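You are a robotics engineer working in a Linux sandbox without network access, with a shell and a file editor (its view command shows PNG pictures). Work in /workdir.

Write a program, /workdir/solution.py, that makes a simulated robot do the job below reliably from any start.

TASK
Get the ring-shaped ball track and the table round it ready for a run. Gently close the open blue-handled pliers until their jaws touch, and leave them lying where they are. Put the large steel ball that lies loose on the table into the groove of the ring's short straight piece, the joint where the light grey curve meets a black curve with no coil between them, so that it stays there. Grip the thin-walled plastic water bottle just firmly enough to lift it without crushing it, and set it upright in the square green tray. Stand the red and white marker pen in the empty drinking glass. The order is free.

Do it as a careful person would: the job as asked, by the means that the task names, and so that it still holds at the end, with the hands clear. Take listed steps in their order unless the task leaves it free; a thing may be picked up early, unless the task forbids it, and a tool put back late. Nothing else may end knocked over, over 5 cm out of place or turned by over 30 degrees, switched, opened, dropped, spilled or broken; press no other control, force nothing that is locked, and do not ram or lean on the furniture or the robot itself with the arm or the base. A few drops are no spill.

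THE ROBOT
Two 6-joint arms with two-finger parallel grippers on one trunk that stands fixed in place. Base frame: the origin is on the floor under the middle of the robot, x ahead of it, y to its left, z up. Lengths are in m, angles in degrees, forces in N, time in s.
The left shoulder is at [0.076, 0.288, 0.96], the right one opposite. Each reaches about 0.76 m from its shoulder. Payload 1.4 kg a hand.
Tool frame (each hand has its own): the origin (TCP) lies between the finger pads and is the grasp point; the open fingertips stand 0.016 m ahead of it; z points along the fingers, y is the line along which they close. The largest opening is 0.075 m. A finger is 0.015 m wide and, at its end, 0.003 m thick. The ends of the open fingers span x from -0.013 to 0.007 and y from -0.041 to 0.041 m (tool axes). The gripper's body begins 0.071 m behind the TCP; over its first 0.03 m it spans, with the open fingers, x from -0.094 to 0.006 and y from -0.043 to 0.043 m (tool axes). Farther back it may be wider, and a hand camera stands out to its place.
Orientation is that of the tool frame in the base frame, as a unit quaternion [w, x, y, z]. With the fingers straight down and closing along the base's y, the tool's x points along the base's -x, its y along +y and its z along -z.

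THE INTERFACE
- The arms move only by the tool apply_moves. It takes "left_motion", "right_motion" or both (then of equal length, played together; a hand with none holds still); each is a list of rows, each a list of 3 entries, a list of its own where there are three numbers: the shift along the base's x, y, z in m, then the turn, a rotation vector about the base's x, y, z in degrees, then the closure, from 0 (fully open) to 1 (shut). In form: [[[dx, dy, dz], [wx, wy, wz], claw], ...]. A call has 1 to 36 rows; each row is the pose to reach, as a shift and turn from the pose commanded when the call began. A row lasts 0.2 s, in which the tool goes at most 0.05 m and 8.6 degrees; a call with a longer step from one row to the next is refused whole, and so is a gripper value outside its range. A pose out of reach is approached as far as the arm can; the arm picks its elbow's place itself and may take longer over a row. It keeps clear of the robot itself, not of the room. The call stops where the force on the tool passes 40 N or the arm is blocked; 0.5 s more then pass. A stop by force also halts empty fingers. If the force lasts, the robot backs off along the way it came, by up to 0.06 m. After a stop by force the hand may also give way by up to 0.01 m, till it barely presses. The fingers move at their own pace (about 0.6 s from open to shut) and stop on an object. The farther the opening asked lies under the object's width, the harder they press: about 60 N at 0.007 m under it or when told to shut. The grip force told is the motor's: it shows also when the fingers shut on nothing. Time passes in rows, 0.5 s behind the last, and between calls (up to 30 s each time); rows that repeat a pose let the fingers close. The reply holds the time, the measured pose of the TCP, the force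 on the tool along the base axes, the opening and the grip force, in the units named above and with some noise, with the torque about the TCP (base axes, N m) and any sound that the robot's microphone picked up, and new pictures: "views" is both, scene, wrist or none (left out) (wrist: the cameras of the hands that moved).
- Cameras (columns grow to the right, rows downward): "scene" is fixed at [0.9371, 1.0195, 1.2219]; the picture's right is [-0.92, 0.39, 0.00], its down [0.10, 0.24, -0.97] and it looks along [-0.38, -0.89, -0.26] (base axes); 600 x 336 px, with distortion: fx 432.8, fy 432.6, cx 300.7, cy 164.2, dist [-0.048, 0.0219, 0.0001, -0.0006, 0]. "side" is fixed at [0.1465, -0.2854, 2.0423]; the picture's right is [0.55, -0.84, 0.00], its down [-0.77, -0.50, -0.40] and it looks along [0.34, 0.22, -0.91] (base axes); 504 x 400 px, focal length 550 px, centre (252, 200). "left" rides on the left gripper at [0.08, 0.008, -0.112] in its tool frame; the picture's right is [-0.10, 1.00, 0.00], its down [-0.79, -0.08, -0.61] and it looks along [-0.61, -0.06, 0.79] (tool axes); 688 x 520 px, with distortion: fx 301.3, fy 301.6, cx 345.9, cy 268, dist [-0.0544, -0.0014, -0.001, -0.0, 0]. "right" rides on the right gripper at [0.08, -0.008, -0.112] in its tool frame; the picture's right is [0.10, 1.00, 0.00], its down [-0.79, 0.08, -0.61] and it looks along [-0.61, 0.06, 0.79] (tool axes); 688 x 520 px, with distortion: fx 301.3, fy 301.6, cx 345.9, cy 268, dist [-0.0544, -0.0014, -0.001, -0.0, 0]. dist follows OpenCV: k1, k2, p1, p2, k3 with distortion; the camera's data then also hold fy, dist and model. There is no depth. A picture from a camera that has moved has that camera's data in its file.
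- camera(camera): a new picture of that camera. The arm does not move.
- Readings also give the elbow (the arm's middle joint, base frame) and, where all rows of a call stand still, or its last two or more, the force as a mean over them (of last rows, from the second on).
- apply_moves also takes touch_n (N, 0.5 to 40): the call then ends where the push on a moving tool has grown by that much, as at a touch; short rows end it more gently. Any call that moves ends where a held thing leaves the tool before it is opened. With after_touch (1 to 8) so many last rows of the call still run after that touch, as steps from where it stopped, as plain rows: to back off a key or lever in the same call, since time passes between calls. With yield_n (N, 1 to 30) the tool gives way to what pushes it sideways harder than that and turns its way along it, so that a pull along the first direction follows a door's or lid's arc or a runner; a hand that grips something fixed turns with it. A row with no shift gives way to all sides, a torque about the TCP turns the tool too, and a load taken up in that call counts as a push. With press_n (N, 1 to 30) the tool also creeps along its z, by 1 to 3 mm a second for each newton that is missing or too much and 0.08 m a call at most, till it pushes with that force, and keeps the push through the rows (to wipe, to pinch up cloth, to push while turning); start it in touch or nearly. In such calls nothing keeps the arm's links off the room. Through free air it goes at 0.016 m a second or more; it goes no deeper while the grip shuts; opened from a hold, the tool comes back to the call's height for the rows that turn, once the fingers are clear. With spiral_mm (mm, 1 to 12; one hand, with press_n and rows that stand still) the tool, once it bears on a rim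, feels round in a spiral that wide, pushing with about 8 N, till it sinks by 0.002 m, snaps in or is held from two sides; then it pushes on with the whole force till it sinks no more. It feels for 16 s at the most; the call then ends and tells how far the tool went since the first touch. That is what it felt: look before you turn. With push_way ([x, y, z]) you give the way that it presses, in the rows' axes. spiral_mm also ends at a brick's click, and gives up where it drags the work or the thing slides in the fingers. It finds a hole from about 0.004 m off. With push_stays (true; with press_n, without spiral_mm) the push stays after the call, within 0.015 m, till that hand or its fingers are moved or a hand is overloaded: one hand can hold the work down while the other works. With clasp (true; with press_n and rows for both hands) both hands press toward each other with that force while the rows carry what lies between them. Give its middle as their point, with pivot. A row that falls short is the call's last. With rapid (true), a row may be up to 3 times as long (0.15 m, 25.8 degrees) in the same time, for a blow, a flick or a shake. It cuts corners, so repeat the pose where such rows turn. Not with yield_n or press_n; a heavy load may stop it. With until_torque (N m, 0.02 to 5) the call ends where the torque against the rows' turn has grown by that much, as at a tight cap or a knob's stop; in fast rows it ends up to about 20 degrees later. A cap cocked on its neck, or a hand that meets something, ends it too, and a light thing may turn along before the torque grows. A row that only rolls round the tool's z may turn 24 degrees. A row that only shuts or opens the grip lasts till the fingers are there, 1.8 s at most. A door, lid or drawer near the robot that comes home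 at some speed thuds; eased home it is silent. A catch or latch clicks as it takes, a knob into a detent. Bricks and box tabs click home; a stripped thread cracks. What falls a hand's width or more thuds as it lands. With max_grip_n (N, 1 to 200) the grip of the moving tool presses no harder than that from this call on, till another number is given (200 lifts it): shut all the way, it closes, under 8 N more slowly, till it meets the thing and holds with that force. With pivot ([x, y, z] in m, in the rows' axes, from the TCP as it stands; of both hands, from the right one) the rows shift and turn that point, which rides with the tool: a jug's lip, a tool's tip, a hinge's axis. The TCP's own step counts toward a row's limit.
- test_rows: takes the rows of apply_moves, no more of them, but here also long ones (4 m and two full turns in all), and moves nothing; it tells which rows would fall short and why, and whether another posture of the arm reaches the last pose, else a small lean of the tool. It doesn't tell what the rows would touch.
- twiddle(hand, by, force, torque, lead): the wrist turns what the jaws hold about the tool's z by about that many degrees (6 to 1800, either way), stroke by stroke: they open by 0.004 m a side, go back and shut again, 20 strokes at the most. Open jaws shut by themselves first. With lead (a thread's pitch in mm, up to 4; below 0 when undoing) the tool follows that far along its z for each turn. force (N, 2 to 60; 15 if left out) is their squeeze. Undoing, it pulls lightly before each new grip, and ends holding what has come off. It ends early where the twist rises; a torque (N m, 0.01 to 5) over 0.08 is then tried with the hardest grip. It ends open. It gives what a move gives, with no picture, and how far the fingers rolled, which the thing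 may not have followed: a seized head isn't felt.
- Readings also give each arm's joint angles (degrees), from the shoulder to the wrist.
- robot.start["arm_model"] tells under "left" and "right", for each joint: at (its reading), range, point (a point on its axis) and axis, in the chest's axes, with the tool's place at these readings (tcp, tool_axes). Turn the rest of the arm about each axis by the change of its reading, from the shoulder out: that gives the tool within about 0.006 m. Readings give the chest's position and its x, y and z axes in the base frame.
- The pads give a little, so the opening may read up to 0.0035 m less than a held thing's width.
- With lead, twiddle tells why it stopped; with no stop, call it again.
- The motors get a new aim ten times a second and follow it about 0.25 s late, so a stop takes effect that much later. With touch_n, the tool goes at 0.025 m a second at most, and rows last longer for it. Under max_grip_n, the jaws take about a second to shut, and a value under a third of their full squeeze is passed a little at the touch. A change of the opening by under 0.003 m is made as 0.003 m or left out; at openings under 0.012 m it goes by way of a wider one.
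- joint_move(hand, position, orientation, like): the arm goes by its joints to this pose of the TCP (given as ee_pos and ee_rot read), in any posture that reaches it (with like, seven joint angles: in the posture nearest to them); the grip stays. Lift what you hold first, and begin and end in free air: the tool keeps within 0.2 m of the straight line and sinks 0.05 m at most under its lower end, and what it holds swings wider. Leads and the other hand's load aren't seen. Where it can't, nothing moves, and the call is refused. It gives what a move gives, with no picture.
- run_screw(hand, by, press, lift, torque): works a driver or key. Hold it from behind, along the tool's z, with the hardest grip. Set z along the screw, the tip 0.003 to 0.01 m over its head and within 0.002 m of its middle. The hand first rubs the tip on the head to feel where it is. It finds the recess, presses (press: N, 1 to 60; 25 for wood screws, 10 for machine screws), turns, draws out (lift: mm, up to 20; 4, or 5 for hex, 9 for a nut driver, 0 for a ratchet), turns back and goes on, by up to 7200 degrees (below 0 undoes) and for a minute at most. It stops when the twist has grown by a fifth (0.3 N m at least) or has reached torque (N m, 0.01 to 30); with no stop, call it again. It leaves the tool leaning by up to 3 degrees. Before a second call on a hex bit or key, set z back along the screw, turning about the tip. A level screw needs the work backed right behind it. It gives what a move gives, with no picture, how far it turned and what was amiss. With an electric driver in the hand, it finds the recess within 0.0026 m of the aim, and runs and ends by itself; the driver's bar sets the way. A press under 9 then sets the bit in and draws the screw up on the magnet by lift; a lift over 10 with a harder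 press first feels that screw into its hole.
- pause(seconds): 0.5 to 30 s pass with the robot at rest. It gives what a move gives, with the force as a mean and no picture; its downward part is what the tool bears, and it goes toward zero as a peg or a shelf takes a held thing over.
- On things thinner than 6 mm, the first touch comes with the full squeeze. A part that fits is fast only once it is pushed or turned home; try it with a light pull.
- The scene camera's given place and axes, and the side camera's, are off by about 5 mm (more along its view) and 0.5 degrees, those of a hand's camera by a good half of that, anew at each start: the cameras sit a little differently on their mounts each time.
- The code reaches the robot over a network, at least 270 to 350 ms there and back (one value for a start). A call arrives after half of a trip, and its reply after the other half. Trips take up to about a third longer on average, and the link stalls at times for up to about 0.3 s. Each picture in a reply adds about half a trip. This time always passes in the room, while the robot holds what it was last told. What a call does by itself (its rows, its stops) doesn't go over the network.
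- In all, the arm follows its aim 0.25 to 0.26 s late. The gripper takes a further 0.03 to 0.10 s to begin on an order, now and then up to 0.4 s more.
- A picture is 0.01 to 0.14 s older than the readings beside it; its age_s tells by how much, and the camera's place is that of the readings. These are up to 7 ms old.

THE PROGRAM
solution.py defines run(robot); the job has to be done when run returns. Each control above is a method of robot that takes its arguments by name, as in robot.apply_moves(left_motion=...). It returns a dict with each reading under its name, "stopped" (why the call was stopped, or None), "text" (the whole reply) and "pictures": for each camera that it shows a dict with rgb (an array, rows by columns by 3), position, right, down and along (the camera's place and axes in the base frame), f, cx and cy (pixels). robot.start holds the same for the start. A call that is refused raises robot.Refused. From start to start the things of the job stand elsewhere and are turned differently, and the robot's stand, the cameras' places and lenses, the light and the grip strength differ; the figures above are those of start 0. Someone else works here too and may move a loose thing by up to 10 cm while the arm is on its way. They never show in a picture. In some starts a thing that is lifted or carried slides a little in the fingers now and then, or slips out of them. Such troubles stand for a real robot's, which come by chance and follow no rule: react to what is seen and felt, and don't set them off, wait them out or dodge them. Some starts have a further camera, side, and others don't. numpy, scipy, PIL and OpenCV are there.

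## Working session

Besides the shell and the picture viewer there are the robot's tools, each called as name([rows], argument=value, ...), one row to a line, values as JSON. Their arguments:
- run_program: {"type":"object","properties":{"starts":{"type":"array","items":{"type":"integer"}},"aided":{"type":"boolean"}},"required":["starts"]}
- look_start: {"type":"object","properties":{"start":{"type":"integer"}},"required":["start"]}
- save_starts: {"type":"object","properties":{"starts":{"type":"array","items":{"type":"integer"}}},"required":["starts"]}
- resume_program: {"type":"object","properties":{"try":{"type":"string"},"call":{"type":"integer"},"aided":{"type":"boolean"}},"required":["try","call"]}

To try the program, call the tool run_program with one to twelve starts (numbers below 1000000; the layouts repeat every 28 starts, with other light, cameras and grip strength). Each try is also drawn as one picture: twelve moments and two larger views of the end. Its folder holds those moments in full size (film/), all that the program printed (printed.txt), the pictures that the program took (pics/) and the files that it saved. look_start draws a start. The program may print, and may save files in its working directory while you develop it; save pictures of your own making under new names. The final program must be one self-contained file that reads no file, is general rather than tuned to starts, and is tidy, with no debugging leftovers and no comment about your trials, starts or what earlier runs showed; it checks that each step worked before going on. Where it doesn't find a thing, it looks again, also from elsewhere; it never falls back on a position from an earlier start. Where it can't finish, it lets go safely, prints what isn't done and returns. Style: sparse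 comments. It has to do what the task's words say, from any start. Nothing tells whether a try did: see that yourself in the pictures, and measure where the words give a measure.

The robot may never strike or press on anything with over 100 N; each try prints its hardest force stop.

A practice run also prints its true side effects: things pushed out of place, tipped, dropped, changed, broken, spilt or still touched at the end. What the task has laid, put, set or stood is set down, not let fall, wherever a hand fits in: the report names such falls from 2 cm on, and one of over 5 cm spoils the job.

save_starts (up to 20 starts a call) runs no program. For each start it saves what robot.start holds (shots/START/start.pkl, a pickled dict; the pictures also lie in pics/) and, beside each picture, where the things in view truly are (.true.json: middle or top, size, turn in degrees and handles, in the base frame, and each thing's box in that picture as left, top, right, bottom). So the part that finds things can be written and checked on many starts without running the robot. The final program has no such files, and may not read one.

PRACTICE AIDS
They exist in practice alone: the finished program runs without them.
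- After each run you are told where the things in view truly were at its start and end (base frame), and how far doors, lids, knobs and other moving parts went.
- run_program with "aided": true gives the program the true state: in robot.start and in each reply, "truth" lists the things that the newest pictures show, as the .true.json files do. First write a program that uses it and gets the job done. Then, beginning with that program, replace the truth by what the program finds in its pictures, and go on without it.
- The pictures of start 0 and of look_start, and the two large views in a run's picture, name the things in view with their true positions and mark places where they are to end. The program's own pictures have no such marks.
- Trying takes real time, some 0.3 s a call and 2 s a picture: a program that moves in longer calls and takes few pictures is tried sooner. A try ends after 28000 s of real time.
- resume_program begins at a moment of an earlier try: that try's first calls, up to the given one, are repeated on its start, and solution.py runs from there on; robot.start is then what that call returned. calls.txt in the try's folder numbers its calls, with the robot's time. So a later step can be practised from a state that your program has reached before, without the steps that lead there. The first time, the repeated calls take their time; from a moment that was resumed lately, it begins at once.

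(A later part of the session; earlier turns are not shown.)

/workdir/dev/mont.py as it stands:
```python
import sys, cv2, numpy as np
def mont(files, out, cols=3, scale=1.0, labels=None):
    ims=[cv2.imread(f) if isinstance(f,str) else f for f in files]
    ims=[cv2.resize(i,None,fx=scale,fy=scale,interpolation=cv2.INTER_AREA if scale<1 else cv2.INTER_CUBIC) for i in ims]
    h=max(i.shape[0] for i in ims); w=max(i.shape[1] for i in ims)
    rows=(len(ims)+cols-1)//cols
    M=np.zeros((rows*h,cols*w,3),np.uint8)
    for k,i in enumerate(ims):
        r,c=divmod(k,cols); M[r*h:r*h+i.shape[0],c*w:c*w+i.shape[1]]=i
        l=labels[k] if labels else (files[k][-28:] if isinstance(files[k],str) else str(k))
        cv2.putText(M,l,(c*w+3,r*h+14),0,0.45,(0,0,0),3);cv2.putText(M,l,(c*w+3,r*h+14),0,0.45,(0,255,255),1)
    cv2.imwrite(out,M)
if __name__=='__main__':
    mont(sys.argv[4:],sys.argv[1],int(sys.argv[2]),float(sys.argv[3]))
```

View /tmp/a.png

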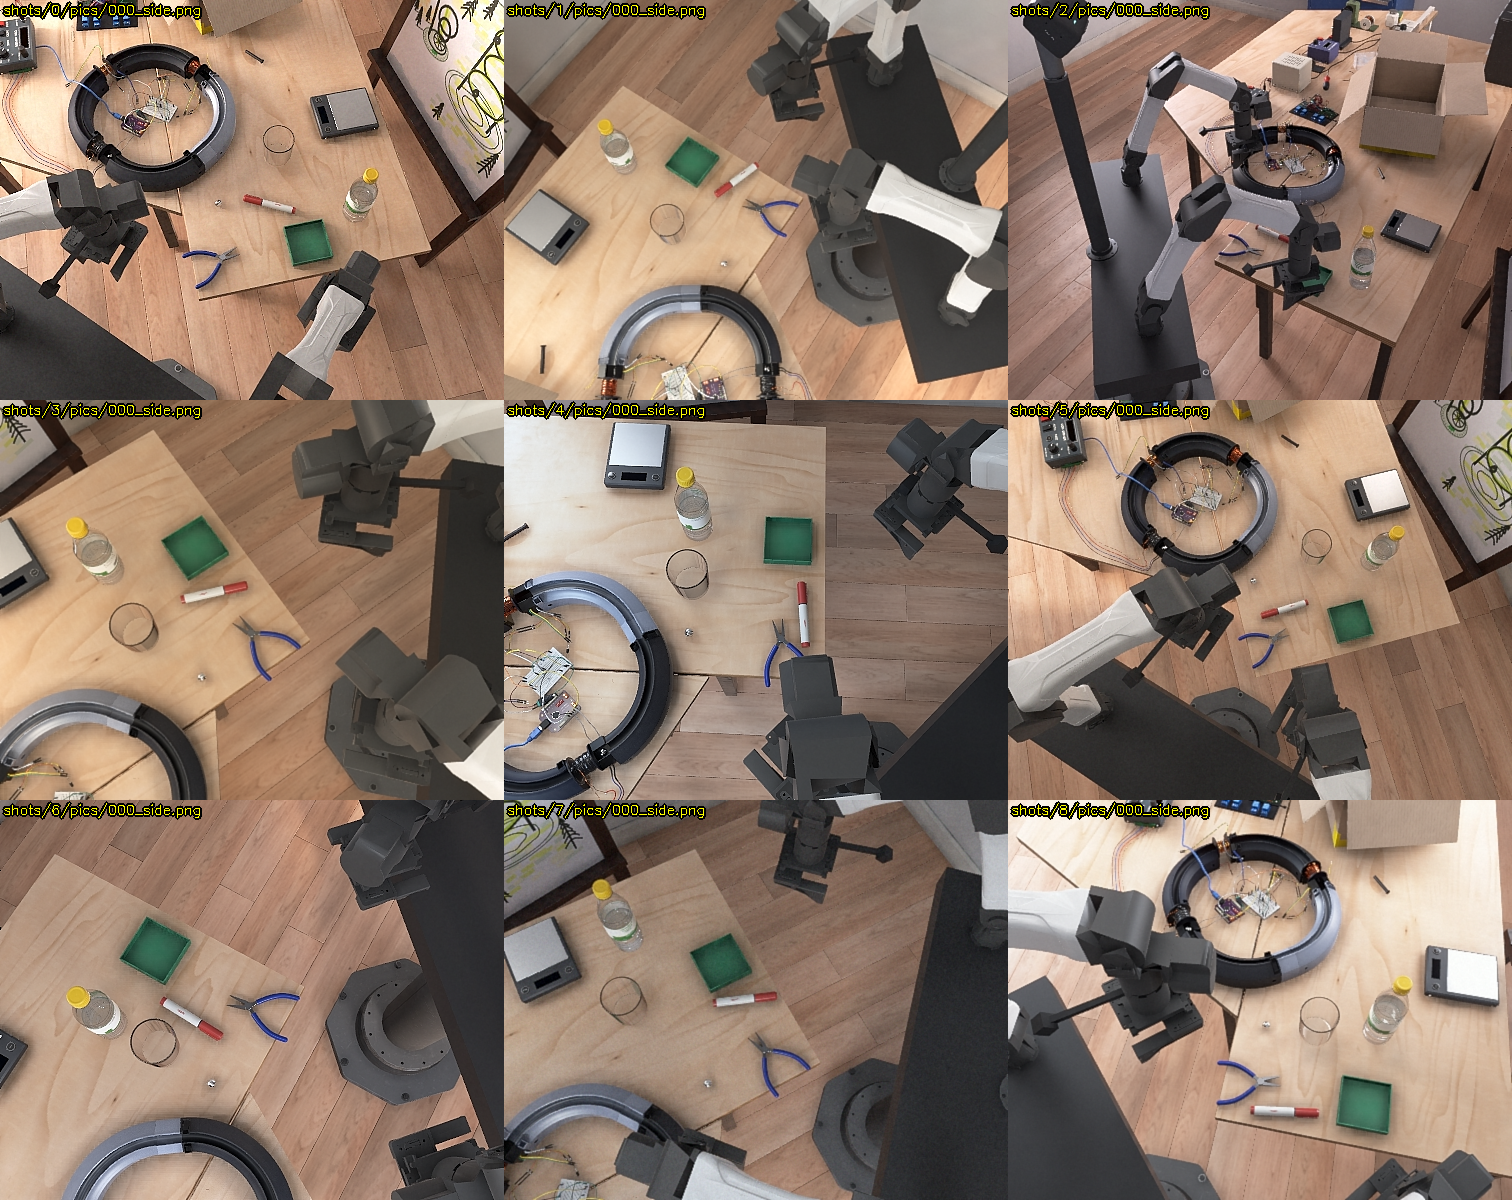

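View /tmp/b.png

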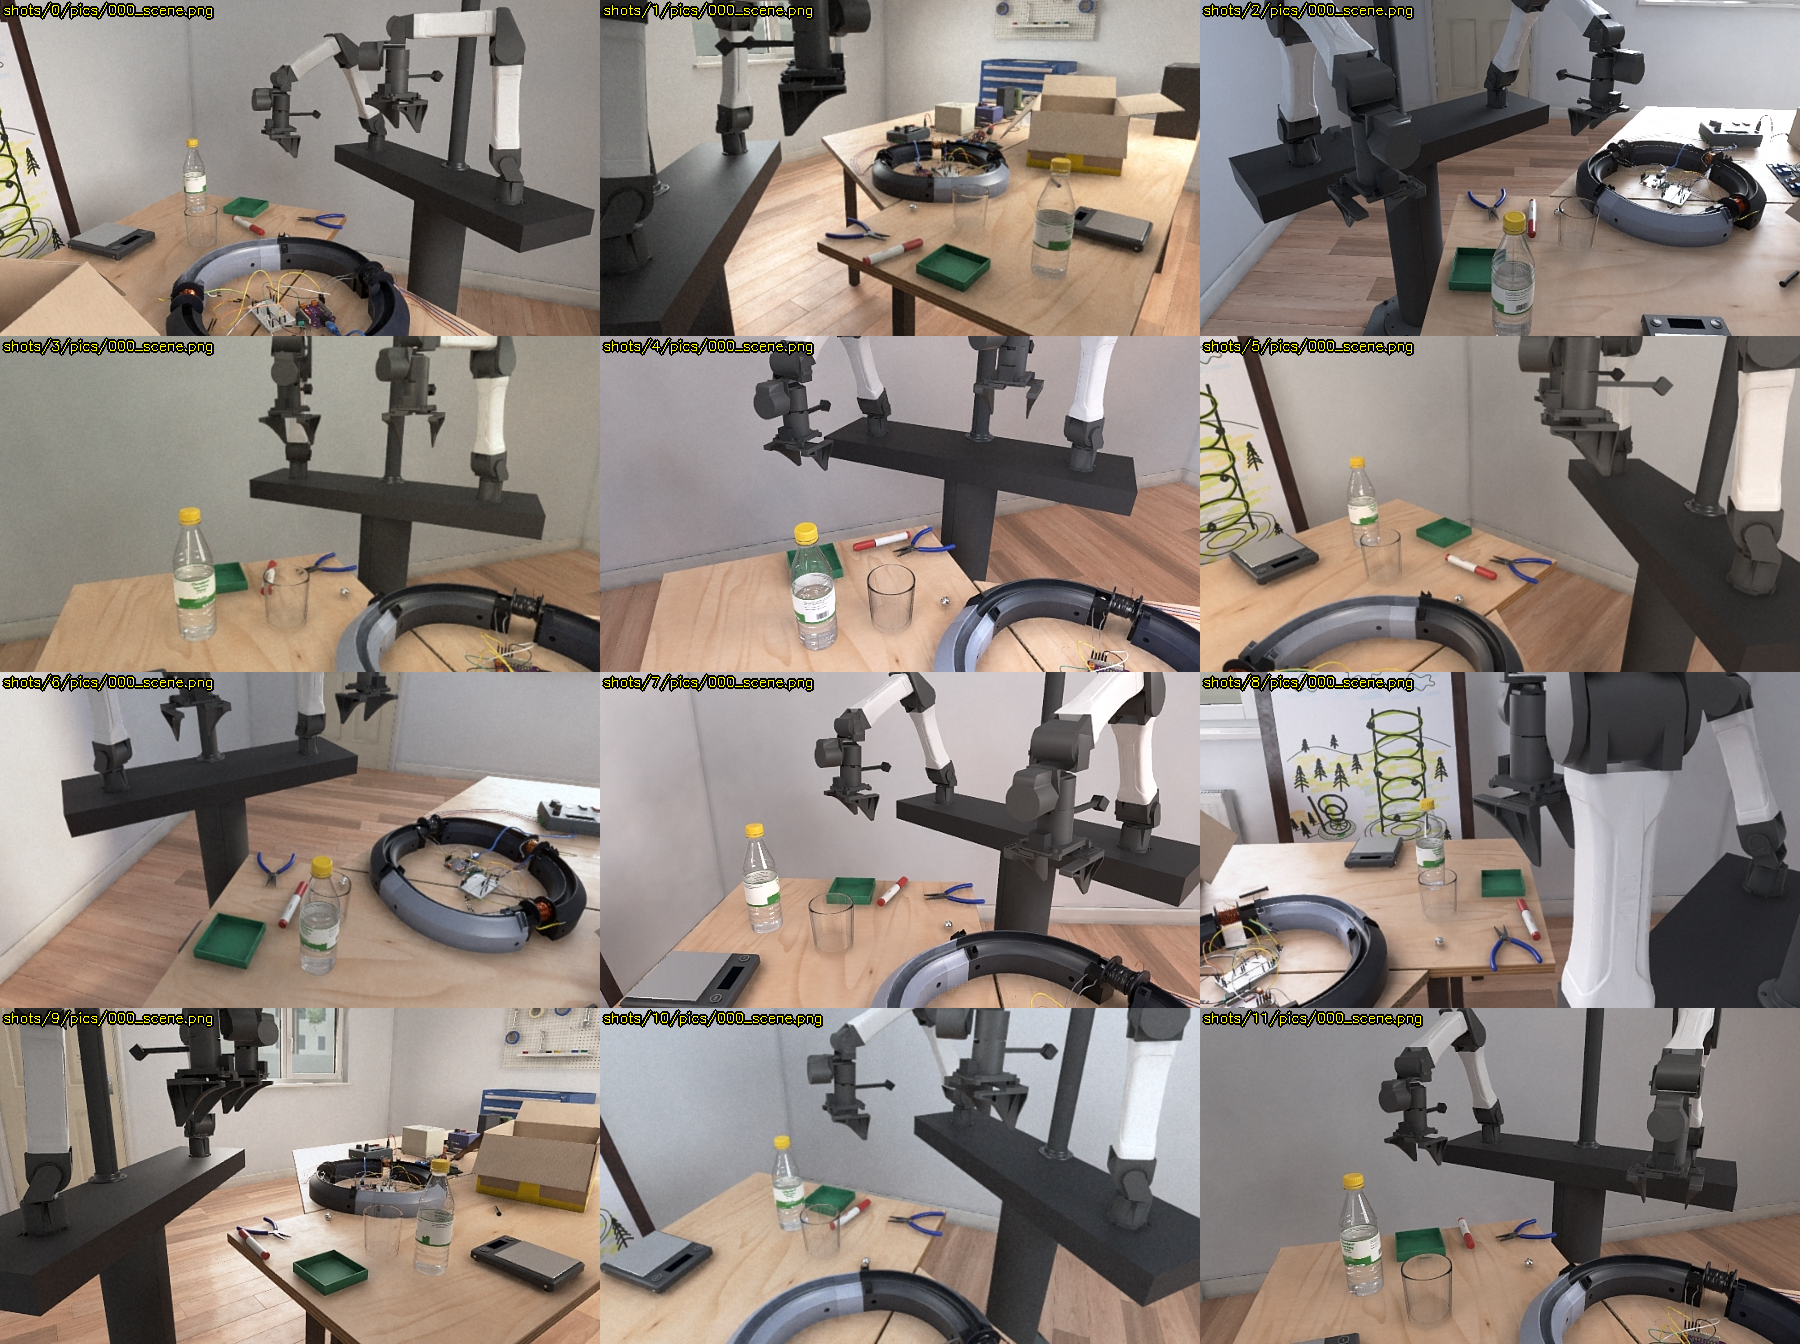

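```bash
cd /workdir; cat > dev/k0.py <<'E'
import pickle, numpy as np
from scipy.spatial.transform import Rotation as Rot
np.set_printoptions(precision=4,suppress=True,linewidth=160)
def fk(m,q):
    R=np.eye(3);t=np.zeros(3);out=[]
    for i in range(7):
        a=np.array(m['axis'][i]);p=np.array(m['point'][i])
        if not a.any(): continue
        a=a/np.linalg.norm(a)
        out.append((R@p+t,R@a))
        Ri=Rot.from_rotvec(a*np.radians(q[i]-m['at'][i])).as_matrix()
        t=R@(p-Ri@p)+t;R=R@Ri
    return R@m['tcp']+t,R@np.array(m['tool_axes']).T,out
for s in (0,1,2,3):
    d=pickle.load(open(f'shots/{s}/start.pkl','rb'))
    for side in('left','right'):
        p,R,o=fk(d['arm_model'][side],[0,0,0,90,90,90,0])
        print(s,side,p,Rot.from_matrix(R@np.diag([-1,1,-1])).as_rotvec(degrees=True))
        if s==0:
            for a,b in o: print('   ',a,b)
    for c in ('left','right'):
        P=d['pictures'][c]; q=d[c+'_ee_rot'];R=Rot.from_quat(q,scalar_first=True).as_matrix()
        print(c,R.T@(P['position']-d[c+'_ee_pos']),R.T@P['right'],R.T@P['along'],P['f'],P['cx'],P['cy'],P['dist'],P['rgb'].shape)
for s in range(4,40,3):
    d=pickle.load(open(f'shots/{s}/start.pkl','rb'))
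    for c in ('left','right'):
        P=d['pictures'][c]; q=d[c+'_ee_rot'];R=Rot.from_quat(q,scalar_first=True).as_matrix()
        print(s,c,R.T@(P['position']-d[c+'_ee_pos']),R.T@P['right'],R.T@P['along'],P['f'],P['cx'],P['cy'],P.get('dist'),P['rgb'].shape, d['pictures']['scene']['rgb'].shape,d['pictures']['scene']['f'])
E
python3 dev/k0.py; python3 dev/mont.py /tmp/a.png 3 0.8 shots/{1,2,7}/pics/000_left.png shots/{1,2,7}/pics/000_right.png
```

```text
0 left [0.281  0.3    0.0837] [0.0038 0.0017 0.    ]
    [ 0.06    0.3    -0.0409] [ 0.  0. -1.]
    [0.08 0.3  0.  ] [-0.  1.  0.]
    [0.0801 0.3    0.264 ] [-0.  1.  0.]
    [0.325 0.3   0.324] [-0.  1.  0.]
    [0.3646 0.3    0.25  ] [ 1.      0.     -0.0001]
    [0.325  0.3    0.2147] [ 0.     -0.0001  1.    ]
0 right [ 0.281  -0.3     0.0837] [-0.0044  0.0012  0.0027]
    [ 0.06   -0.3    -0.0409] [0. 0. 1.]
    [ 0.08 -0.3   0.  ] [0.0001 1.     0.    ]
    [ 0.08  -0.3    0.264] [ 0.0001  1.     -0.    ]
    [ 0.325 -0.3    0.324] [ 0.0001  1.     -0.    ]
    [ 0.3645 -0.3     0.2499] [-1.      0.0001 -0.    ]
    [ 0.325  -0.3     0.2147] [-0.     -0.0001 -1.    ]
left [ 0.0786  0.0071 -0.1114] [-0.0978  0.9952  0.0006] [-0.6094 -0.0604  0.7905] 301.3 345.9 268.0 [-0.0544 -0.0014 -0.001  -0.      0.    ] (520, 688, 3)
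right [ 0.08   -0.0083 -0.1111] [ 0.0961  0.9953 -0.0006] [-0.6093  0.0592  0.7907] 301.3 345.9 268.0 [-0.0544 -0.0014 -0.001  -0.      0.    ] (520, 688, 3)
1 left [0.281  0.3    0.0837] [0.004  0.0045 0.0012]
1 right [ 0.281  -0.3     0.0836] [ 0.0014  0.0016 -0.0046]
left [ 0.0799  0.0093 -0.1111] [-0.0961  0.9954  0.0009] [-0.6087 -0.0595  0.7911] 301.3 345.9 268.0 [-0.0544 -0.0014 -0.001  -0.      0.    ] (520, 688, 3)
right [ 0.0796 -0.008  -0.1112] [0.0991 0.9951 0.0025] [-0.6079  0.0587  0.7918] 301.3 345.9 268.0 [-0.0544 -0.0014 -0.001  -0.      0.    ] (520, 688, 3)
2 left [0.281  0.3    0.0837] [-0.0017  0.0008 -0.0066]
2 right [ 0.281  -0.3     0.0837] [-0.0001  0.0046 -0.002 ]
left [ 0.0784  0.0085 -0.1114] [-0.0977  0.9952  0.0001] [-0.6086 -0.0599  0.7912] 301.3 345.9 268.0 [-0.0544 -0.0014 -0.001  -0.      0.    ] (520, 688, 3)
right [ 0.0802 -0.0084 -0.1109] [ 0.0989  0.9951 -0.0008] [-0.6077  0.0611  0.7918] 301.3 345.9 268.0 [-0.0544 -0.0014 -0.001  -0.      0.    ] (520, 688, 3)
3 left [0.281  0.3    0.0837] [-0.0035 -0.0007  0.0015]
3 right [ 0.281  -0.3     0.0837] [0.0016 0.0005 0.0047]
left [ 0.0794  0.0088 -0.1116] [-0.0981  0.9952 -0.0018] [-0.609  -0.0588  0.791 ] 301.3 345.9 268.0 [-0.0544 -0.0014 -0.001  -0.      0.    ] (520, 688, 3)
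right [ 0.0794 -0.0081 -0.1113] [ 0.0976  0.9952 -0.0001] [-0.6084  0.0598  0.7914] 301.3 345.9 268.0 [-0.0544 -0.0014 -0.001  -0.      0.    ] (520, 688, 3)
4 left [ 0.0811  0.0092 -0.1112] [-0.0962  0.9954  0.0009] [-0.6094 -0.0596  0.7905] 301.3 345.9 268.0 [-0.0544 -0.0014 -0.001  -0.      0.    ] (520, 688, 3) (336, 600, 3) 403.4
4 right [ 0.0799 -0.0077 -0.1112] [ 0.0983  0.9952 -0.0004] [-0.6086  0.0604  0.7912] 301.3 345.9 268.0 [-0.0544 -0.0014 -0.001  -0.      0.    ] (520, 688, 3) (336, 600, 3) 403.4
7 left [ 0.0808  0.0065 -0.1113] [-0.0992  0.995  -0.0025] [-0.6107 -0.059   0.7897] 301.3 345.9 268.0 [-0.0544 -0.0014 -0.001  -0.      0.    ] (520, 688, 3) (336, 600, 3) 390.8
7 right [ 0.0806 -0.0079 -0.1114] [ 0.098   0.9951 -0.0006] [-0.6099  0.0604  0.7902] 301.3 345.9 268.0 [-0.0544 -0.0014 -0.001  -0.      0.    ] (520, 688, 3) (336, 600, 3) 390.8
10 left [ 0.0809  0.0074 -0.1111] [-0.0967  0.9953  0.0011] [-0.6094 -0.0601  0.7906] 301.3 345.9 268.0 [-0.0544 -0.0014 -0.001  -0.      0.    ] (520, 688, 3) (336, 600, 3) 387.2
10 right [ 0.0804 -0.0073 -0.1112] [ 0.0978  0.9952 -0.001 ] [-0.6086  0.0607  0.7911] 301.3 345.9 268.0 [-0.0544 -0.0014 -0.001  -0.      0.    ] (520, 688, 3) (336, 600, 3) 387.2
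13 left [ 0.0794  0.0093 -0.1113] [-0.0992  0.995   0.0008] [-0.6078 -0.0612  0.7917] 301.3 345.9 268.0 [-0.0544 -0.0014 -0.001  -0.      0.    ] (520, 688, 3) (336, 600, 3) 398.7
13 right [ 0.0793 -0.0078 -0.111 ] [ 0.0955  0.9955 -0.001 ] [-0.6078  0.0591  0.7919] 301.3 345.9 268.0 [-0.0544 -0.0014 -0.001  -0.      0.    ] (520, 688, 3) (336, 600, 3) 398.7
16 left [ 0.0784  0.0076 -0.1113] [-0.0966  0.9953 -0.0005] [-0.6084 -0.0588  0.7914] 301.3 345.9 268.0 [-0.0544 -0.0014 -0.001  -0.      0.    ] (520, 688, 3) (336, 600, 3) 393.3
16 right [ 0.08   -0.008  -0.1108] [0.0981 0.9951 0.0009] [-0.6081  0.0593  0.7917] 301.3 345.9 268.0 [-0.0544 -0.0014 -0.001  -0.      0.    ] (520, 688, 3) (336, 600, 3) 393.3
19 left [ 0.0793  0.009  -0.1115] [-0.0986  0.9951 -0.0009] [-0.6101 -0.0598  0.7901] 301.3 345.9 268.0 [-0.0544 -0.0014 -0.001  -0.      0.    ] (520, 688, 3) (336, 600, 3) 414.7
19 right [ 0.0798 -0.0082 -0.1112] [ 0.0953  0.9954 -0.0011] [-0.6107  0.0593  0.7896] 301.3 345.9 268.0 [-0.0544 -0.0014 -0.001  -0.      0.    ] (520, 688, 3) (336, 600, 3) 414.7
22 left [ 0.0809  0.0069 -0.1115] [-0.0995  0.9951  0.0011] [-0.6091 -0.0617  0.7907] 301.3 345.9 268.0 [-0.0544 -0.0014 -0.001  -0.      0.    ] (520, 688, 3) (336, 600, 3) 432.8
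22 right [ 0.0806 -0.0077 -0.1112] [ 0.0968  0.9953 -0.0008] [-0.6098  0.0601  0.7903] 301.3 345.9 268.0 [-0.0544 -0.0014 -0.001  -0.      0.    ] (520, 688, 3) (336, 600, 3) 432.8
25 left [ 0.0811  0.0087 -0.1111] [-0.0999  0.995   0.0013] [-0.6091 -0.0623  0.7906] 301.3 345.9 268.0 [-0.0544 -0.0014 -0.001  -0.      0.    ] (520, 688, 3) (336, 600, 3) 432.8
25 right [ 0.0798 -0.0077 -0.1108] [0.0961 0.9954 0.0007] [-0.6088  0.0581  0.7911] 301.3 345.9 268.0 [-0.0544 -0.0014 -0.001  -0.      0.    ] (520, 688, 3) (336, 600, 3) 432.8
28 left [ 0.0814  0.0067 -0.1111] [-0.099   0.9951  0.0009] [-0.6084 -0.0612  0.7912] 301.3 345.9 268.0 [-0.0544 -0.0014 -0.001  -0.      0.    ] (520, 688, 3) (336, 600, 3) 421.3
28 right [ 0.0805 -0.0075 -0.1108] [0.0963 0.9954 0.0004] [-0.609   0.0585  0.791 ] 301.3 345.9 268.0 [-0.0544 -0.0014 -0.001  -0.      0.    ] (520, 688, 3) (336, 600, 3) 421.3
31 left [ 0.08    0.0068 -0.1116] [-0.0974  0.9952  0.0039] [-0.6099 -0.0629  0.79  ] 301.3 345.9 268.0 [-0.0544 -0.0014 -0.001  -0.      0.    ] (520, 688, 3) (336, 600, 3) 432.8
31 right [ 0.0804 -0.0078 -0.111 ] [0.0981 0.9951 0.0029] [-0.6097  0.0578  0.7906] 301.3 345.9 268.0 [-0.0544 -0.0014 -0.001  -0.      0.    ] (520, 688, 3) (336, 600, 3) 432.8
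34 left [ 0.0817  0.0074 -0.1114] [-0.0991  0.9951 -0.0018] [-0.6095 -0.0593  0.7906] 301.3 345.9 268.0 [-0.0544 -0.0014 -0.001  -0.      0.    ] (520, 688, 3) (336, 600, 3) 432.8
34 right [ 0.0806 -0.007  -0.1105] [0.096  0.9954 0.0003] [-0.6102  0.0585  0.7902] 301.3 345.9 268.0 [-0.0544 -0.0014 -0.001  -0.      0.    ] (520, 688, 3) (336, 600, 3) 432.8
37 left [ 0.0783  0.0079 -0.1111] [-0.0965  0.9953 -0.    ] [-0.6087 -0.059   0.7911] 301.3 345.9 268.0 [-0.0544 -0.0014 -0.001  -0.      0.    ] (520, 688, 3) (336, 600, 3) 387.5
37 right [ 0.08   -0.0083 -0.111 ] [0.0967 0.9953 0.0009] [-0.6103  0.0586  0.7901] 301.3 345.9 268.0 [-0.0544 -0.0014 -0.001  -0.      0.    ] (520, 688, 3) (336, 600, 3) 387.5
```

View /tmp/a.png

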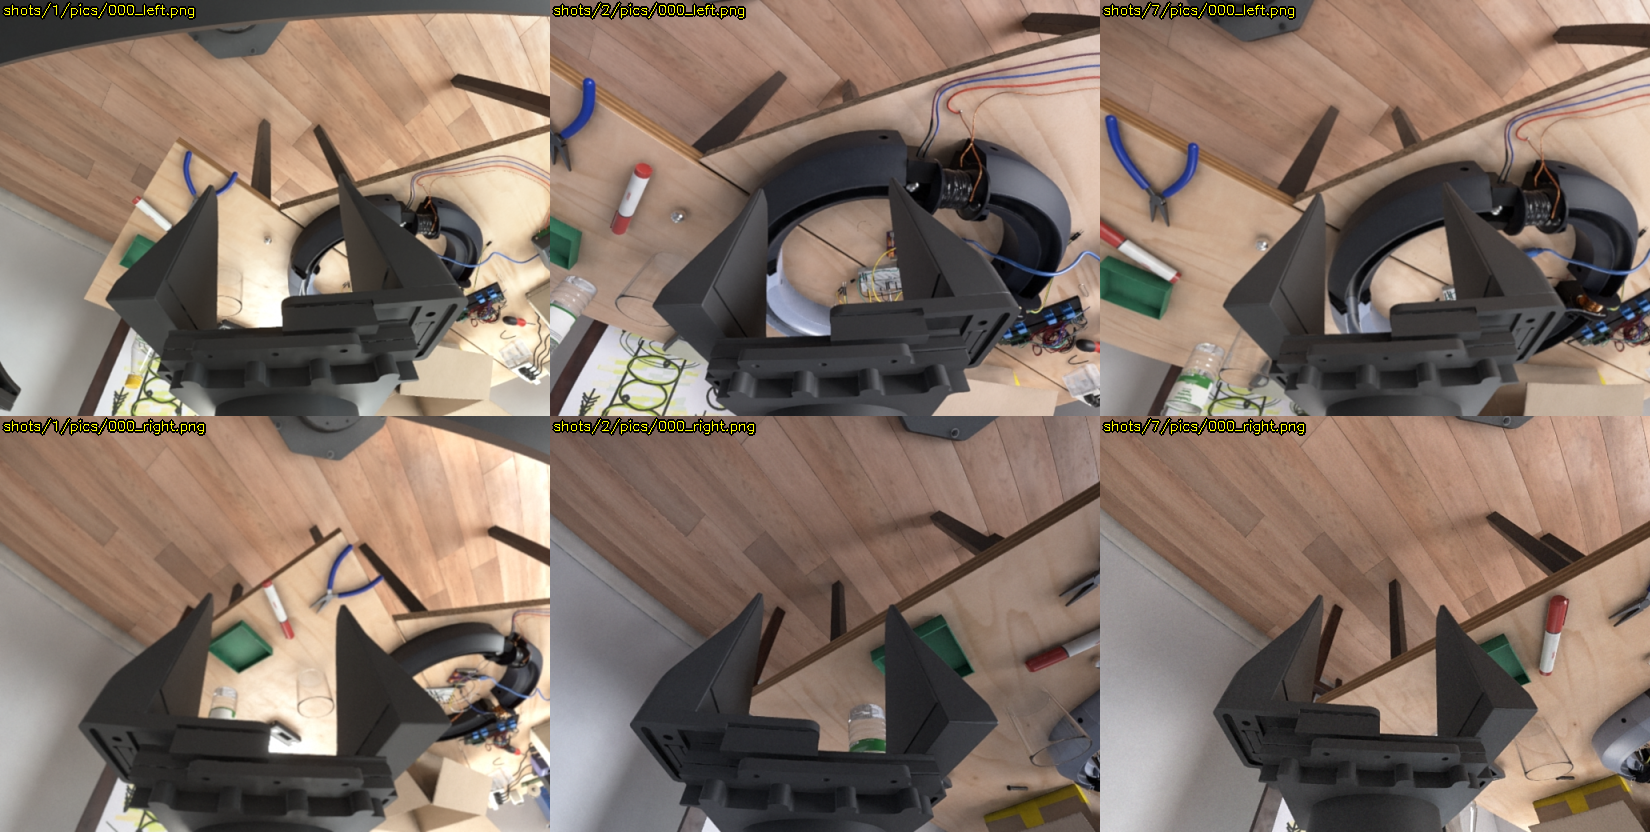

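```bash
cd /workdir; cat > dev/core0.py <<'E'
import pickle
import numpy as np
import cv2
from scipy.spatial.transform import Rotation as Rot
np.set_printoptions(precision=4,suppress=True,linewidth=160)
DOWN=np.diag([-1.,1,-1])
def rx(a): return Rot.from_euler('x',a,degrees=True).as_matrix()
def ry(a): return Rot.from_euler('y',a,degrees=True).as_matrix()
def rz(a): return Rot.from_euler('z',a,degrees=True).as_matrix()
SG={'left':1,'right':-1}
def ik(side,p,R):
    s=SG[side]
    W=p-0.1663*R[:,2]-0.044*R[:,0]-[0.06,0.3*s,0.96]
    y=np.degrees(np.arctan2(W[1],W[0]))
    a,b,c=Rot.from_matrix(rz(-y)@R@DOWN).as_euler('YXZ',degrees=True)
    r=np.hypot(W[0],W[1])-0.02+0.074*np.sin(np.radians(a)); z=W[2]+0.074*np.cos(np.radians(a))
    L1,L2=0.264,0.25224
    cg=(r*r+z*z-L1*L1-L2*L2)/(2*L1*L2)
    if abs(cg)>1: return None
    g=np.arccos(cg)
    q2=np.degrees(np.arctan2(r,z)-np.arctan2(L2*np.sin(g),L1+L2*np.cos(g))); q4=np.degrees(g)+13.76
    q=np.array([-s*y,q2,0,q4,a+180-q2-q4,90+s*b,s*c])
    lo=np.array([-148,-88,-1,2,-88,2,-118]);hi=np.array([173,118,1,175,88,178,118])
    return q if np.all((q>lo)&(q<hi)) else None
def orient(heading,tilt,roll=0):
    return rz(heading)@ry(-tilt)@rz(roll)@DOWN
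class Bot:
    def __init__(s,robot):
        s.r=robot; s.last=robot.start; s.claw={'left':0.,'right':0.}; s.log=[]; s.keep(robot.start,'start')
    def keep(s,rep,tag):
        s.last=rep if 'left_ee_pos' in rep else s.last
        d={k:v for k,v in rep.items() if k!='pictures'}
        d['pictures']={c:{k:(v if k!='rgb' else cv2.imencode('.png',v[...,::-1])[1]) for k,v in P.items()} for c,P in rep.get('pictures',{}).items()}
        d['tag']=tag; s.log.append(d); return rep
    def save(s): pickle.dump(s.log,open('log.pkl','wb'))
    def pose(s,h): return np.array(s.last[h+'_ee_pos']),Rot.from_quat(s.last[h+'_ee_rot'],scalar_first=True).as_matrix()
    def go(s,h,p,R,views=None,step=0.04,hold=2,tag='',**kw):
        p0,R0=s.pose(h); d=np.array(p)-p0; w=Rot.from_matrix(R@R0.T).as_rotvec(degrees=True)
        n=int(max(np.linalg.norm(d)/step,np.linalg.norm(w)/8))+1
        rows=[[list(map(float,d*t)),list(map(float,w*t)),s.claw[h]] for t in [(i+1)/n for i in range(n)]+[1]*hold]
        if views: kw['views']=views
        rep=s.r.apply_moves(**{h+'_motion':rows},**kw)
        s.keep(rep,tag); p1,R1=s.pose(h)
        print(tag,h,'t',rep['time'],'err',p1-p,Rot.from_matrix(R1@R.T).as_rotvec(degrees=True),'F',rep[h+'_wrist_force'],rep['stopped'])
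        return rep
E
cat > dev/x1.py <<'E'
def run(robot):
    b=Bot(robot)
    try:
        print(robot.start.keys())
        b.go('left',[0.30,0.35,1.10],orient(0,0))
        poses=[([0.35,-0.15,1.08],20,0,0),([0.45,-0.15,1.10],20,10,0),([0.50,-0.1,1.12],25,20,0),([0.45,0.0,1.08],35,10,0),([0.45,-0.25,1.05],0,10,-30),
          ([0.45,-0.1,1.05],25,0,60),([0.45,-0.1,1.05],25,0,-60),([0.55,-0.1,1.1],25,30,0),([0.42,-0.05,0.92],35,0,0),([0.42,-0.05,0.92],35,20,0),([0.45,0,0.85],35,10,0),([0.35,-0.15,1.08],20,0,0)]
        for h,s in(('right',1),('left',-1)):
            for p,hd,t,r in poses:
                p=np.array(p)*[1,s,1]+([0,0.06,0] if s<0 else 0); R=orient(hd*s,t,r*s)
                q=ik(h,p,R); print('ik',q)
                if q is None: continue
                rep=b.go(h,p,R,views='both' if t==30 else 'wrist',tag='survey')
                print(rep[h+'_joint angles'])
            b.go(h,[0.30,-0.35*s,1.10],orient(0,0))
        print(rep['text']); print(rep.keys())
        rep=robot.camera(camera='left'); print(rep.keys(),rep['text'])
    finally: b.save()
E
cat dev/core0.py dev/x1.py > solution.py; python3 - <<'E'
exec(open('/workdir/dev/core0.py').read())
d=pickle.load(open('/workdir/shots/0/start.pkl','rb'))
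for h in SG: print(ik(h,np.array(d[h+'_ee_pos']),Rot.from_quat(d[h+'_ee_rot'],scalar_first=True).as_matrix()),d[h+'_joint angles'])
E
```

```text
[38.2926  5.6086  0.     86.6761 87.6121 89.498  38.0638] [38.3, 5.5, 0.0, 86.7, 87.6, 89.5, 38.1]
[-0.2382 26.6916  0.     93.4552 59.9655 90.4589 -0.3523] [-0.3, 26.7, 0.0, 93.4, 60.0, 90.4, -0.3]
```

run_program(starts=[0], aided=true)

```text
start 0: the program ran to its end; ended at 21 s after 10 calls; force stops 0; side effects: none; picture: runs/003_start0/film.png
truly, at the start (base frame, m): pliers handle middle [0.409, -0.009, 0.755], turned to 25.0 degrees (shut 0.0, open 30.0); large steel ball middle [0.569, 0.082, 0.759], turned 27.0 degrees; straight track groove top [0.655, 0.192, 0.791], turned -10.0 degrees; water bottle middle [0.74, -0.22, 0.856], turned -77.0 degrees; pin tray top [0.601, -0.163, 0.752], turned -135.0 degrees; marker pen middle [0.638, -0.028, 0.759], turned 108.0 degrees; rinsing glass middle [0.769, 0.03, 0.796], turned -38.0 degrees; pin tray middle [0.601, -0.163, 0.76], turned -135.0 degrees; long-nose pliers middle [0.446, 0.021, 0.755], turned -45.0 degrees; lid middle [0.74, -0.22, 0.96], turned -78.0 degrees; speckled track curve middle [0.554, 0.266, 0.787], turned -135.0 degrees
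truly, at the end (base frame, m): pliers handle middle [0.409, -0.009, 0.755], turned to 25.0 degrees (shut 0.0, open 30.0); large steel ball middle [0.569, 0.082, 0.759], turned 27.0 degrees; straight track groove top [0.655, 0.192, 0.791], turned -10.0 degrees; water bottle middle [0.74, -0.22, 0.856], turned -77.0 degrees; pin tray top [0.601, -0.163, 0.752], turned -135.0 degrees; marker pen middle [0.638, -0.028, 0.759], turned 108.0 degrees; rinsing glass middle [0.769, 0.03, 0.796], turned -38.0 degrees; steel ball middle [0.514, 0.376, 0.798], turned -135.0 degrees; coil lead middle [0.483, 0.424, 0.796]; taped coil middle [0.517, 0.4, 0.789], turned -98.0 degrees; speckled track curve middle [0.554, 0.266, 0.787], turned -135.0 degrees; sensor wire middle [0.581, 0.366, 0.791]; sensor wire middle [0.581, 0.379, 0.792]; long-nose pliers middle [0.446, 0.021, 0.755], turned -45.0 degrees; pin tray middle [0.601, -0.163, 0.76], turned -135.0 degrees; jumper wire middle [0.656, 0.385, 0.796]
truly, parts that move: pliers handle turns from 0 (shut) to 30 (open) degrees: 25 at the start, 25 to 25 on the way, 25 at the end
, 81.9, 49.0, 89.7, -0.3]
ik [37.4953 57.0633  0.     48.7978 64.1481 90.4332  2.4575]
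survey right t 7.8 err [-0.0033 -0.0032  0.0082] [ 0.3266 -0.5029  0.5574] F [-5.5, -5.2, -0.6] None
[37.5, 54.3, 0.0, 52.1, 63.0, 90.4, 2.0]
ik None
 right t 10.9 err [ 0.0326  0.0795 -0.0652] [ 0.    -1.605  7.681] F [-2.1, 0.3, -3.2] None
ik None
ik None
ik None
ik None
ik None
ik None
ik None
ik None
ik [28.5228 42.5659  0.     59.8619 77.5722 90.     -6.4772]
survey left t 13.4 err [-0.0035  0.0006  0.0061] [-0.5003 -0.4432  0.1962] F [-5.4, 3.1, -1.8] None
[28.5, 41.0, 0.0, 61.1, 77.4, 89.7, -6.2]
ik [27.5403 21.8345  0.     92.0026 46.3189 87.455  -7.0145]
survey left t 15.5 err [ 0.0013  0.0008 -0.0084] [ 0.7897  0.6673 -0.3549] F [4.3, -3.2, 0.6] None
[27.5, 23.2, 0.0, 91.9, 46.1, 87.7, -7.5]
ik [31.7112 46.5764  0.     67.9632 55.4766 89.4292 -3.2389]
survey left t 17.6 err [0.001  0.0024 0.007 ] [-1.0247 -0.6205  0.1259] F [-5.8, 4.2, -1.2] None
[31.2, 44.9, 0.0, 69.4, 54.7, 88.9, -3.5]
ik None
 left t 20.5 err [ 0.0347 -0.0705 -0.0664] [-0.4589 -1.3768 -8.2606] F [4.2, 0.9, 0.9] None
time: 17.6
left_ee_pos: [0.451, 0.0624, 0.857]
left_ee_rot: [0.091, 0.298, 0.95, -0.033]
left_wrist_force: [-5.8, 4.2, -1.2]
left_mean force: [-6.49, 4.71, -1.23]
left_wrist_torque: [-0.01, 0.03, -0.05]
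left_finger_gap: 0.075
left_grip_force: 0.1
left_joint angles: [31.2, 44.9, 0.0, 69.4, 54.7, 88.9, -3.5]
left_elbow: [0.2359, 0.1929, 1.1472]
right_ee_pos: [0.3328, -0.2705, 1.0352]
right_ee_rot: [0.015, -0.067, 0.998, 0.001]
right_wrist_force: [0.1, -0.4, -1.3]
right_mean force: [-0.49, -0.32, -1.77]
right_wrist_torque: [0.01, -0.05, -0.02]
right_finger_gap: 0.075
right_grip_force: 0.0
right_joint angles: [6.4, 9.9, 0.0, 80.9, 87.5, 90.0, -1.3]
right_elbow: [0.1249, -0.2929, 1.22]
left joints allow a turn about the tool's z of: [110.0, -120.0]
chest position: [-0.0001, 0.0001, 0.96]
chest axes: [[1.0, 0.0, 0.0], [0.0, 1.0, 0.0], [0.0, 0.0, 1.0]]
dict_keys(['stopped', 'text', 'time', 'left_ee_pos', 'left_ee_rot', 'left_wrist_force', 'left_mean force', 'left_wrist_torque', 'left_finger_gap', 'left_grip_force', 'left_joint angles', 'left_elbow', 'right_ee_pos', 'right_ee_rot', 'right_wrist_force', 'right_mean force', 'right_wrist_torque', 'right_finger_gap', 'right_grip_force', 'right_joint angles', 'right_elbow', "left joints allow a turn about the tool's z of", 'chest position', 'chest axes', 'truth', 'pictures'])
dict_keys(['stopped', 'text', 'taken', 'truth', 'pictures']) taken
```

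```bash
cd /workdir; python3 - <<'E'
exec(open('/workdir/dev/core0.py').read())
print('z\\r  ',*[f'{r:9.2f}' for r in np.arange(0.25,0.79,0.05)])
for z in (0.76,0.79,0.83,0.87,0.92,0.97,1.02,1.07,1.12,1.17,1.22):
    row=[]
    for r in np.arange(0.25,0.79,0.05):
        ok=[t for t in range(-60,140,2) if ik('right',np.array([0.06+r,-0.3,z]),orient(0,t)) is not None]
        row.append(f'{ok[0]:4d}..{ok[-1]:3d}' if ok else '    -    ')
    print(z,*row)
E
ls runs/003_start0 runs/003_start0/pics; cat runs/003_start0/calls.txt; head -20 runs/003_start0/printed.txt
```

```text
z\r        0.25      0.30      0.35      0.40      0.45      0.50      0.55      0.60      0.65      0.70      0.75
0.76  -50.. 46  -40.. 58  -30.. 62  -20.. 68  -10.. 74    4.. 78   16.. 86   26.. 92   40..102   54..114   78.. 92
0.79  -48.. 46  -38.. 62  -28.. 66  -18.. 72   -8.. 76    4.. 82   16.. 88   28.. 94   40..102   54..120   74..100
0.83  -44.. 52  -34.. 62  -26.. 72  -16.. 76   -6.. 80    6.. 84   18.. 90   30.. 96   40..104   54..124   72..108
0.87  -38.. 58  -28.. 66  -20.. 78  -12.. 80   -2.. 84    8.. 88   20.. 94   32..100   42..106   56..130   72..114
0.92  -28.. 70  -20.. 74  -14.. 86   -6.. 88    2.. 90   12.. 94   24.. 98   34..104   46..110   58..136   74..120
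0.97  -16.. 82  -10.. 84   -4.. 94    2.. 96    8.. 98   18..100   30..104   40..108   50..114   62..128   78..124
1.02   -2.. 94    0.. 96    4..104   10..102   16..104   26..106   36..110   46..114   56..120   68..132   84..126
1.07   10..106   12..108   14..112   18..110   24..110   32..112   42..116   52..120   62..126   74..138   90..128
1.12   22..118   22..122   24..120   28..118   34..118   42..118   50..122   58..126   68..132   80..138   98..128
1.17   34..130   32..130   34..126   38..124   42..124   50..126   58..128   66..132   76..138   88..138  114..120
1.22   44..138   44..136   44..134   48..132   54..132   60..132   66..134   74..138   84..138   98..138     -    
runs/003_start0:
calls.txt
film
film.png
log.pkl
pics
printed.txt
solution.py

runs/003_start0/pics:
000_left.json
000_left.png
000_right.json
000_right.png
000_scene.json
000_scene.png
000_side.json
000_side.png
002_right.json
002_right.png
003_right.json
003_right.png
005_right.json
005_right.png
008_left.json
008_left.png
009_left.json
009_left.png
010_left.json
010_left.png
013_left.json
013_left.png
1 1.0 s apply_moves
2 3.7 s apply_moves
3 5.7 s apply_moves
4 7.8 s apply_moves
5 10.9 s apply_moves
6 13.4 s apply_moves
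7 15.5 s apply_moves
8 17.6 s apply_moves
9 20.5 s apply_moves
10 20.8 s camera
dict_keys(['stopped', 'text', 'time', 'left_ee_pos', 'left_ee_rot', 'left_wrist_force', 'left_wrist_torque', 'left_finger_gap', 'left_grip_force', 'left_joint angles', 'left_elbow', 'right_ee_pos', 'right_ee_rot', 'right_wrist_force', 'right_wrist_torque', 'right_finger_gap', 'right_grip_force', 'right_joint angles', 'right_elbow', 'chest position', 'chest axes', 'truth', 'pictures', 'arm_model'])
 left t 1.0 err [-0.0506 -0.2238 -0.0671] [-0.3438  0.3438 -0.1146] F [3.8, -4.1, 3.5] None
ik None
ik None
ik None
ik None
ik None
ik None
ik None
ik None
ik [34.7981 54.2685  0.     38.9545 86.777  90.     -0.2019]
survey right t 3.7 err [0.0017 0.0011 0.0061] [ 0.3908 -0.4775 -0.4492] F [-1.0, -1.3, 1.4] None
[34.7, 54.7, 0.0, 36.6, 88.1, 89.9, 0.1]
ik [34.7697 28.7716  0.     81.945  49.2835 89.9212 -0.2164]
survey right t 5.7 err [ 0.0006  0.     -0.0085] [-0.3027  0.8215  0.1081] F [0.8, 0.2, -1.0] None
[34.6, 30.0, 0.0, 81.9, 49.0, 89.7, -0.3]
ik [37.4953 57.0633  0.     48.7978 64.1481 90.4332  2.4575]
survey right t 7.8 err [-0.0033 -0.0032  0.0082] [ 0.3266 -0.5029  0.5574] F [-5.5, -5.2, -0.6] None
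[37.5, 54.3, 0.0, 52.1, 63.0, 90.4, 2.0]
ik None
```

```bash
cd /workdir; cat >> dev/core0.py <<'E'
def fk(side,q):
    s=SG[side]; Y=rz(-s*q[0]); a=q[1]+q[3]+q[4]-180
    sh=np.array([0.06,0.3*s,0.96])+Y@[0.02,0,0]
    el=sh+Y@ry(q[1])@[0,0,0.264]; wr=el+Y@ry(q[1]+q[3]-90)@[0.245,0,0.06]
    W=wr+Y@ry(a)@[0,0,-0.074]; R=Y@ry(a)@rx(s*(q[5]-90))@rz(s*q[6])@DOWN
    return W+R@[0.044,0,0.1663],R,(sh,el,wr,W)
CAMP={'left':np.array([0.08,0.008,-0.1112]),'right':np.array([0.08,-0.008,-0.1112])}
def camR(side):
    s=SG[side]; r=np.array([-0.098*s,0.9952,0]); a=np.array([-0.6092,-0.06*s,0.7908]); r/=np.linalg.norm(r); a-=r*(a@r); a/=np.linalg.norm(a)
    return np.stack([r,np.cross(a,r),a],1)
def jm(b,h,q,tag=''):
    p,R,_=fk(h,q)
    try: rep=b.r.joint_move(hand=h,position=list(map(float,p)),orientation=list(map(float,Rot.from_matrix(R).as_quat(scalar_first=True))),like=list(map(float,q)))
    except b.r.Refused as e:
        print('refused',e); return None
    rep=dict(rep); rep['qcmd']=np.array(q); rep['hand']=h
    b.keep(rep,tag); print(tag,h,rep['time'],np.round(q,1),'dq',np.round(np.array(rep[h+'_joint angles'])-q,1),rep['stopped'])
    return rep
def shot(b,c,tag=''):
    rep=dict(b.r.camera(camera=c))
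    for k,v in b.last.items():
        if k.startswith(('left_','right_')): rep[k]=v
    return b.keep(rep,tag)
E
cat > dev/x2.py <<'E'
def lowest(h,q):
    p,R,J=fk(h,q)
    pts=[p+R@v for v in([0,0.04,0.016],[0,-0.04,0.016],[-0.094,0.045,-0.071],[-0.094,-0.045,-0.071],[0.1,0,-0.11],[0.08,0,-0.09])]+[J[2]-[0,0,0.05],J[3]-[0,0,0.05]]
    return np.array(pts)
def safe(h,q,bot):
    P=lowest(h,q)
    near=np.linalg.norm(P[:,:2]-bot[:2],axis=1)<0.17
    return np.all(P[:,2]>np.where(near,1.0,0.875)) and P[:,0].min()>0.2
def run(robot):
    b=Bot(robot); rng=np.random.default_rng(int(abs(robot.start['pictures']['scene']['position'][0])*1e4))
    T={t['name']:t for t in robot.start['truth']}
    bot=np.array(T['water bottle']['centre']); ball=np.array(T['large steel ball']['centre'])
    try:
        park={h:ik(h,np.array([0.28,0.42*SG[h],1.03]),orient(25*SG[h],10)) for h in SG}
        for h in SG: jm(b,h,park[h],'park')
        for h in('right','left'):
            q0=park[h]; n=0
            while n<22:
                tgt=ball+[rng.uniform(-0.1,0.15),rng.uniform(-0.22,0.1),0]
                R=orient(-SG[h]*rng.uniform(-10,70),rng.uniform(-30,60),rng.uniform(-118,118))@rx(rng.uniform(-25,25))
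                C=R@camR(h); ray=C@[0,-0.4,1]; ray/=np.linalg.norm(ray)
                if ray[2]>-0.7: continue
                p=tgt-ray*rng.uniform(0.22,0.5)-R@CAMP[h]
                q=ik(h,p,R)
                if q is None or q[3]<25 or abs(q[4])>84 or abs(q[6])>113: continue
                if not all(safe(h,q0+(q-q0)*t,bot) for t in np.linspace(0.05,1,14)): continue
                if jm(b,h,q,'view') is None: continue
                q0=q; n+=1
                b.keep(robot.pause(seconds=0.5),'rest')
                shot(b,h,'view')
            jm(b,h,park[h],'park')
        print(b.last['text'])
    finally: b.save()
E
cat dev/core0.py dev/x2.py > solution.py; python3 - <<'E'
exec(open('/workdir/dev/core0.py').read())
L=pickle.load(open('/workdir/runs/003_start0/log.pkl','rb'))
print(L[0]['truth'][:3] if isinstance(L[0]['truth'],list) else L[0]['truth'])
for d in L:
  for h in SG:
    p,R,_=fk(h,d[h+'_joint angles']); print(p-d[h+'_ee_pos'],(Rot.from_matrix(R)*Rot.from_quat(d[h+'_ee_rot'],scalar_first=True).inv()).as_rotvec(degrees=True))
  if d['time']>6: break
print([ik(h,np.array([0.28,0.42*SG[h],1.03]),orient(25*SG[h],10)) for h in SG])
print(camR('left').T)
E
```

```text
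[{'name': 'pliers handle', 'centre': [0.409, -0.009, 0.755], 'moves': 'turns', 'axis': [0.0, 0.0, 1.0], 'pivot': [0.457, -0.007, 0.755], 'now': 25.0, 'shut_open': [0.0, 30.0]}, {'name': 'large steel ball', 'centre': [0.569, 0.082, 0.759], 'size': [0.018, 0.018, 0.018], 'yaw': 27.0, 'tilt': 0, 'foot_top_z': [0.75, 0.768]}, {'name': 'straight track groove', 'top': [0.655, 0.192, 0.791], 'size': [0.04, 0.017], 'yaw': -10.0}]
[-0.0002  0.0001  0.0004] [-0.0583 -0.0769  0.0287]
[ 0.0001 -0.0002  0.0002] [ 0.0588 -0.0129 -0.1142]
[ 0.0001 -0.0001  0.0001] [-0.0589 -0.0473  0.0149]
[0.0001 0.     0.0002] [ 0.0589 -0.0125  0.0003]
[ 0.0002 -0.0002  0.0001] [-0.0589 -0.0473  0.0149]
[ 0.0001 -0.0002  0.0001] [0.0344 0.0423 0.05  ]
[-0.0001 -0.0001 -0.0002] [0.0004 0.0332 0.0149]
[ 0.0002 -0.0003 -0.    ] [-0.0617  0.0205 -0.1246]
[-0.0001 -0.0002 -0.0002] [0.0004 0.0332 0.0149]
[-0.0003  0.0002 -0.0001] [ 0.0038 -0.0075 -0.0967]
[array([-28.4137,  -3.2335,   0.    ,  95.3949,  77.856 ,  89.4076,  -3.3619]), array([-28.4137,  -3.2335,   0.    ,  95.3949,  77.856 ,  89.4076,  -3.3619])]
[[-0.098   0.9952  0.    ]
 [-0.787  -0.0775 -0.6121]
 [-0.6092 -0.06    0.7908]]
```

run_program(starts=[0,1,4], aided=true)

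```text
start 0: the simulator could not run this start; take another

start 1: the simulator could not run this start; take another

start 4: the simulator could not run this start; take another
```

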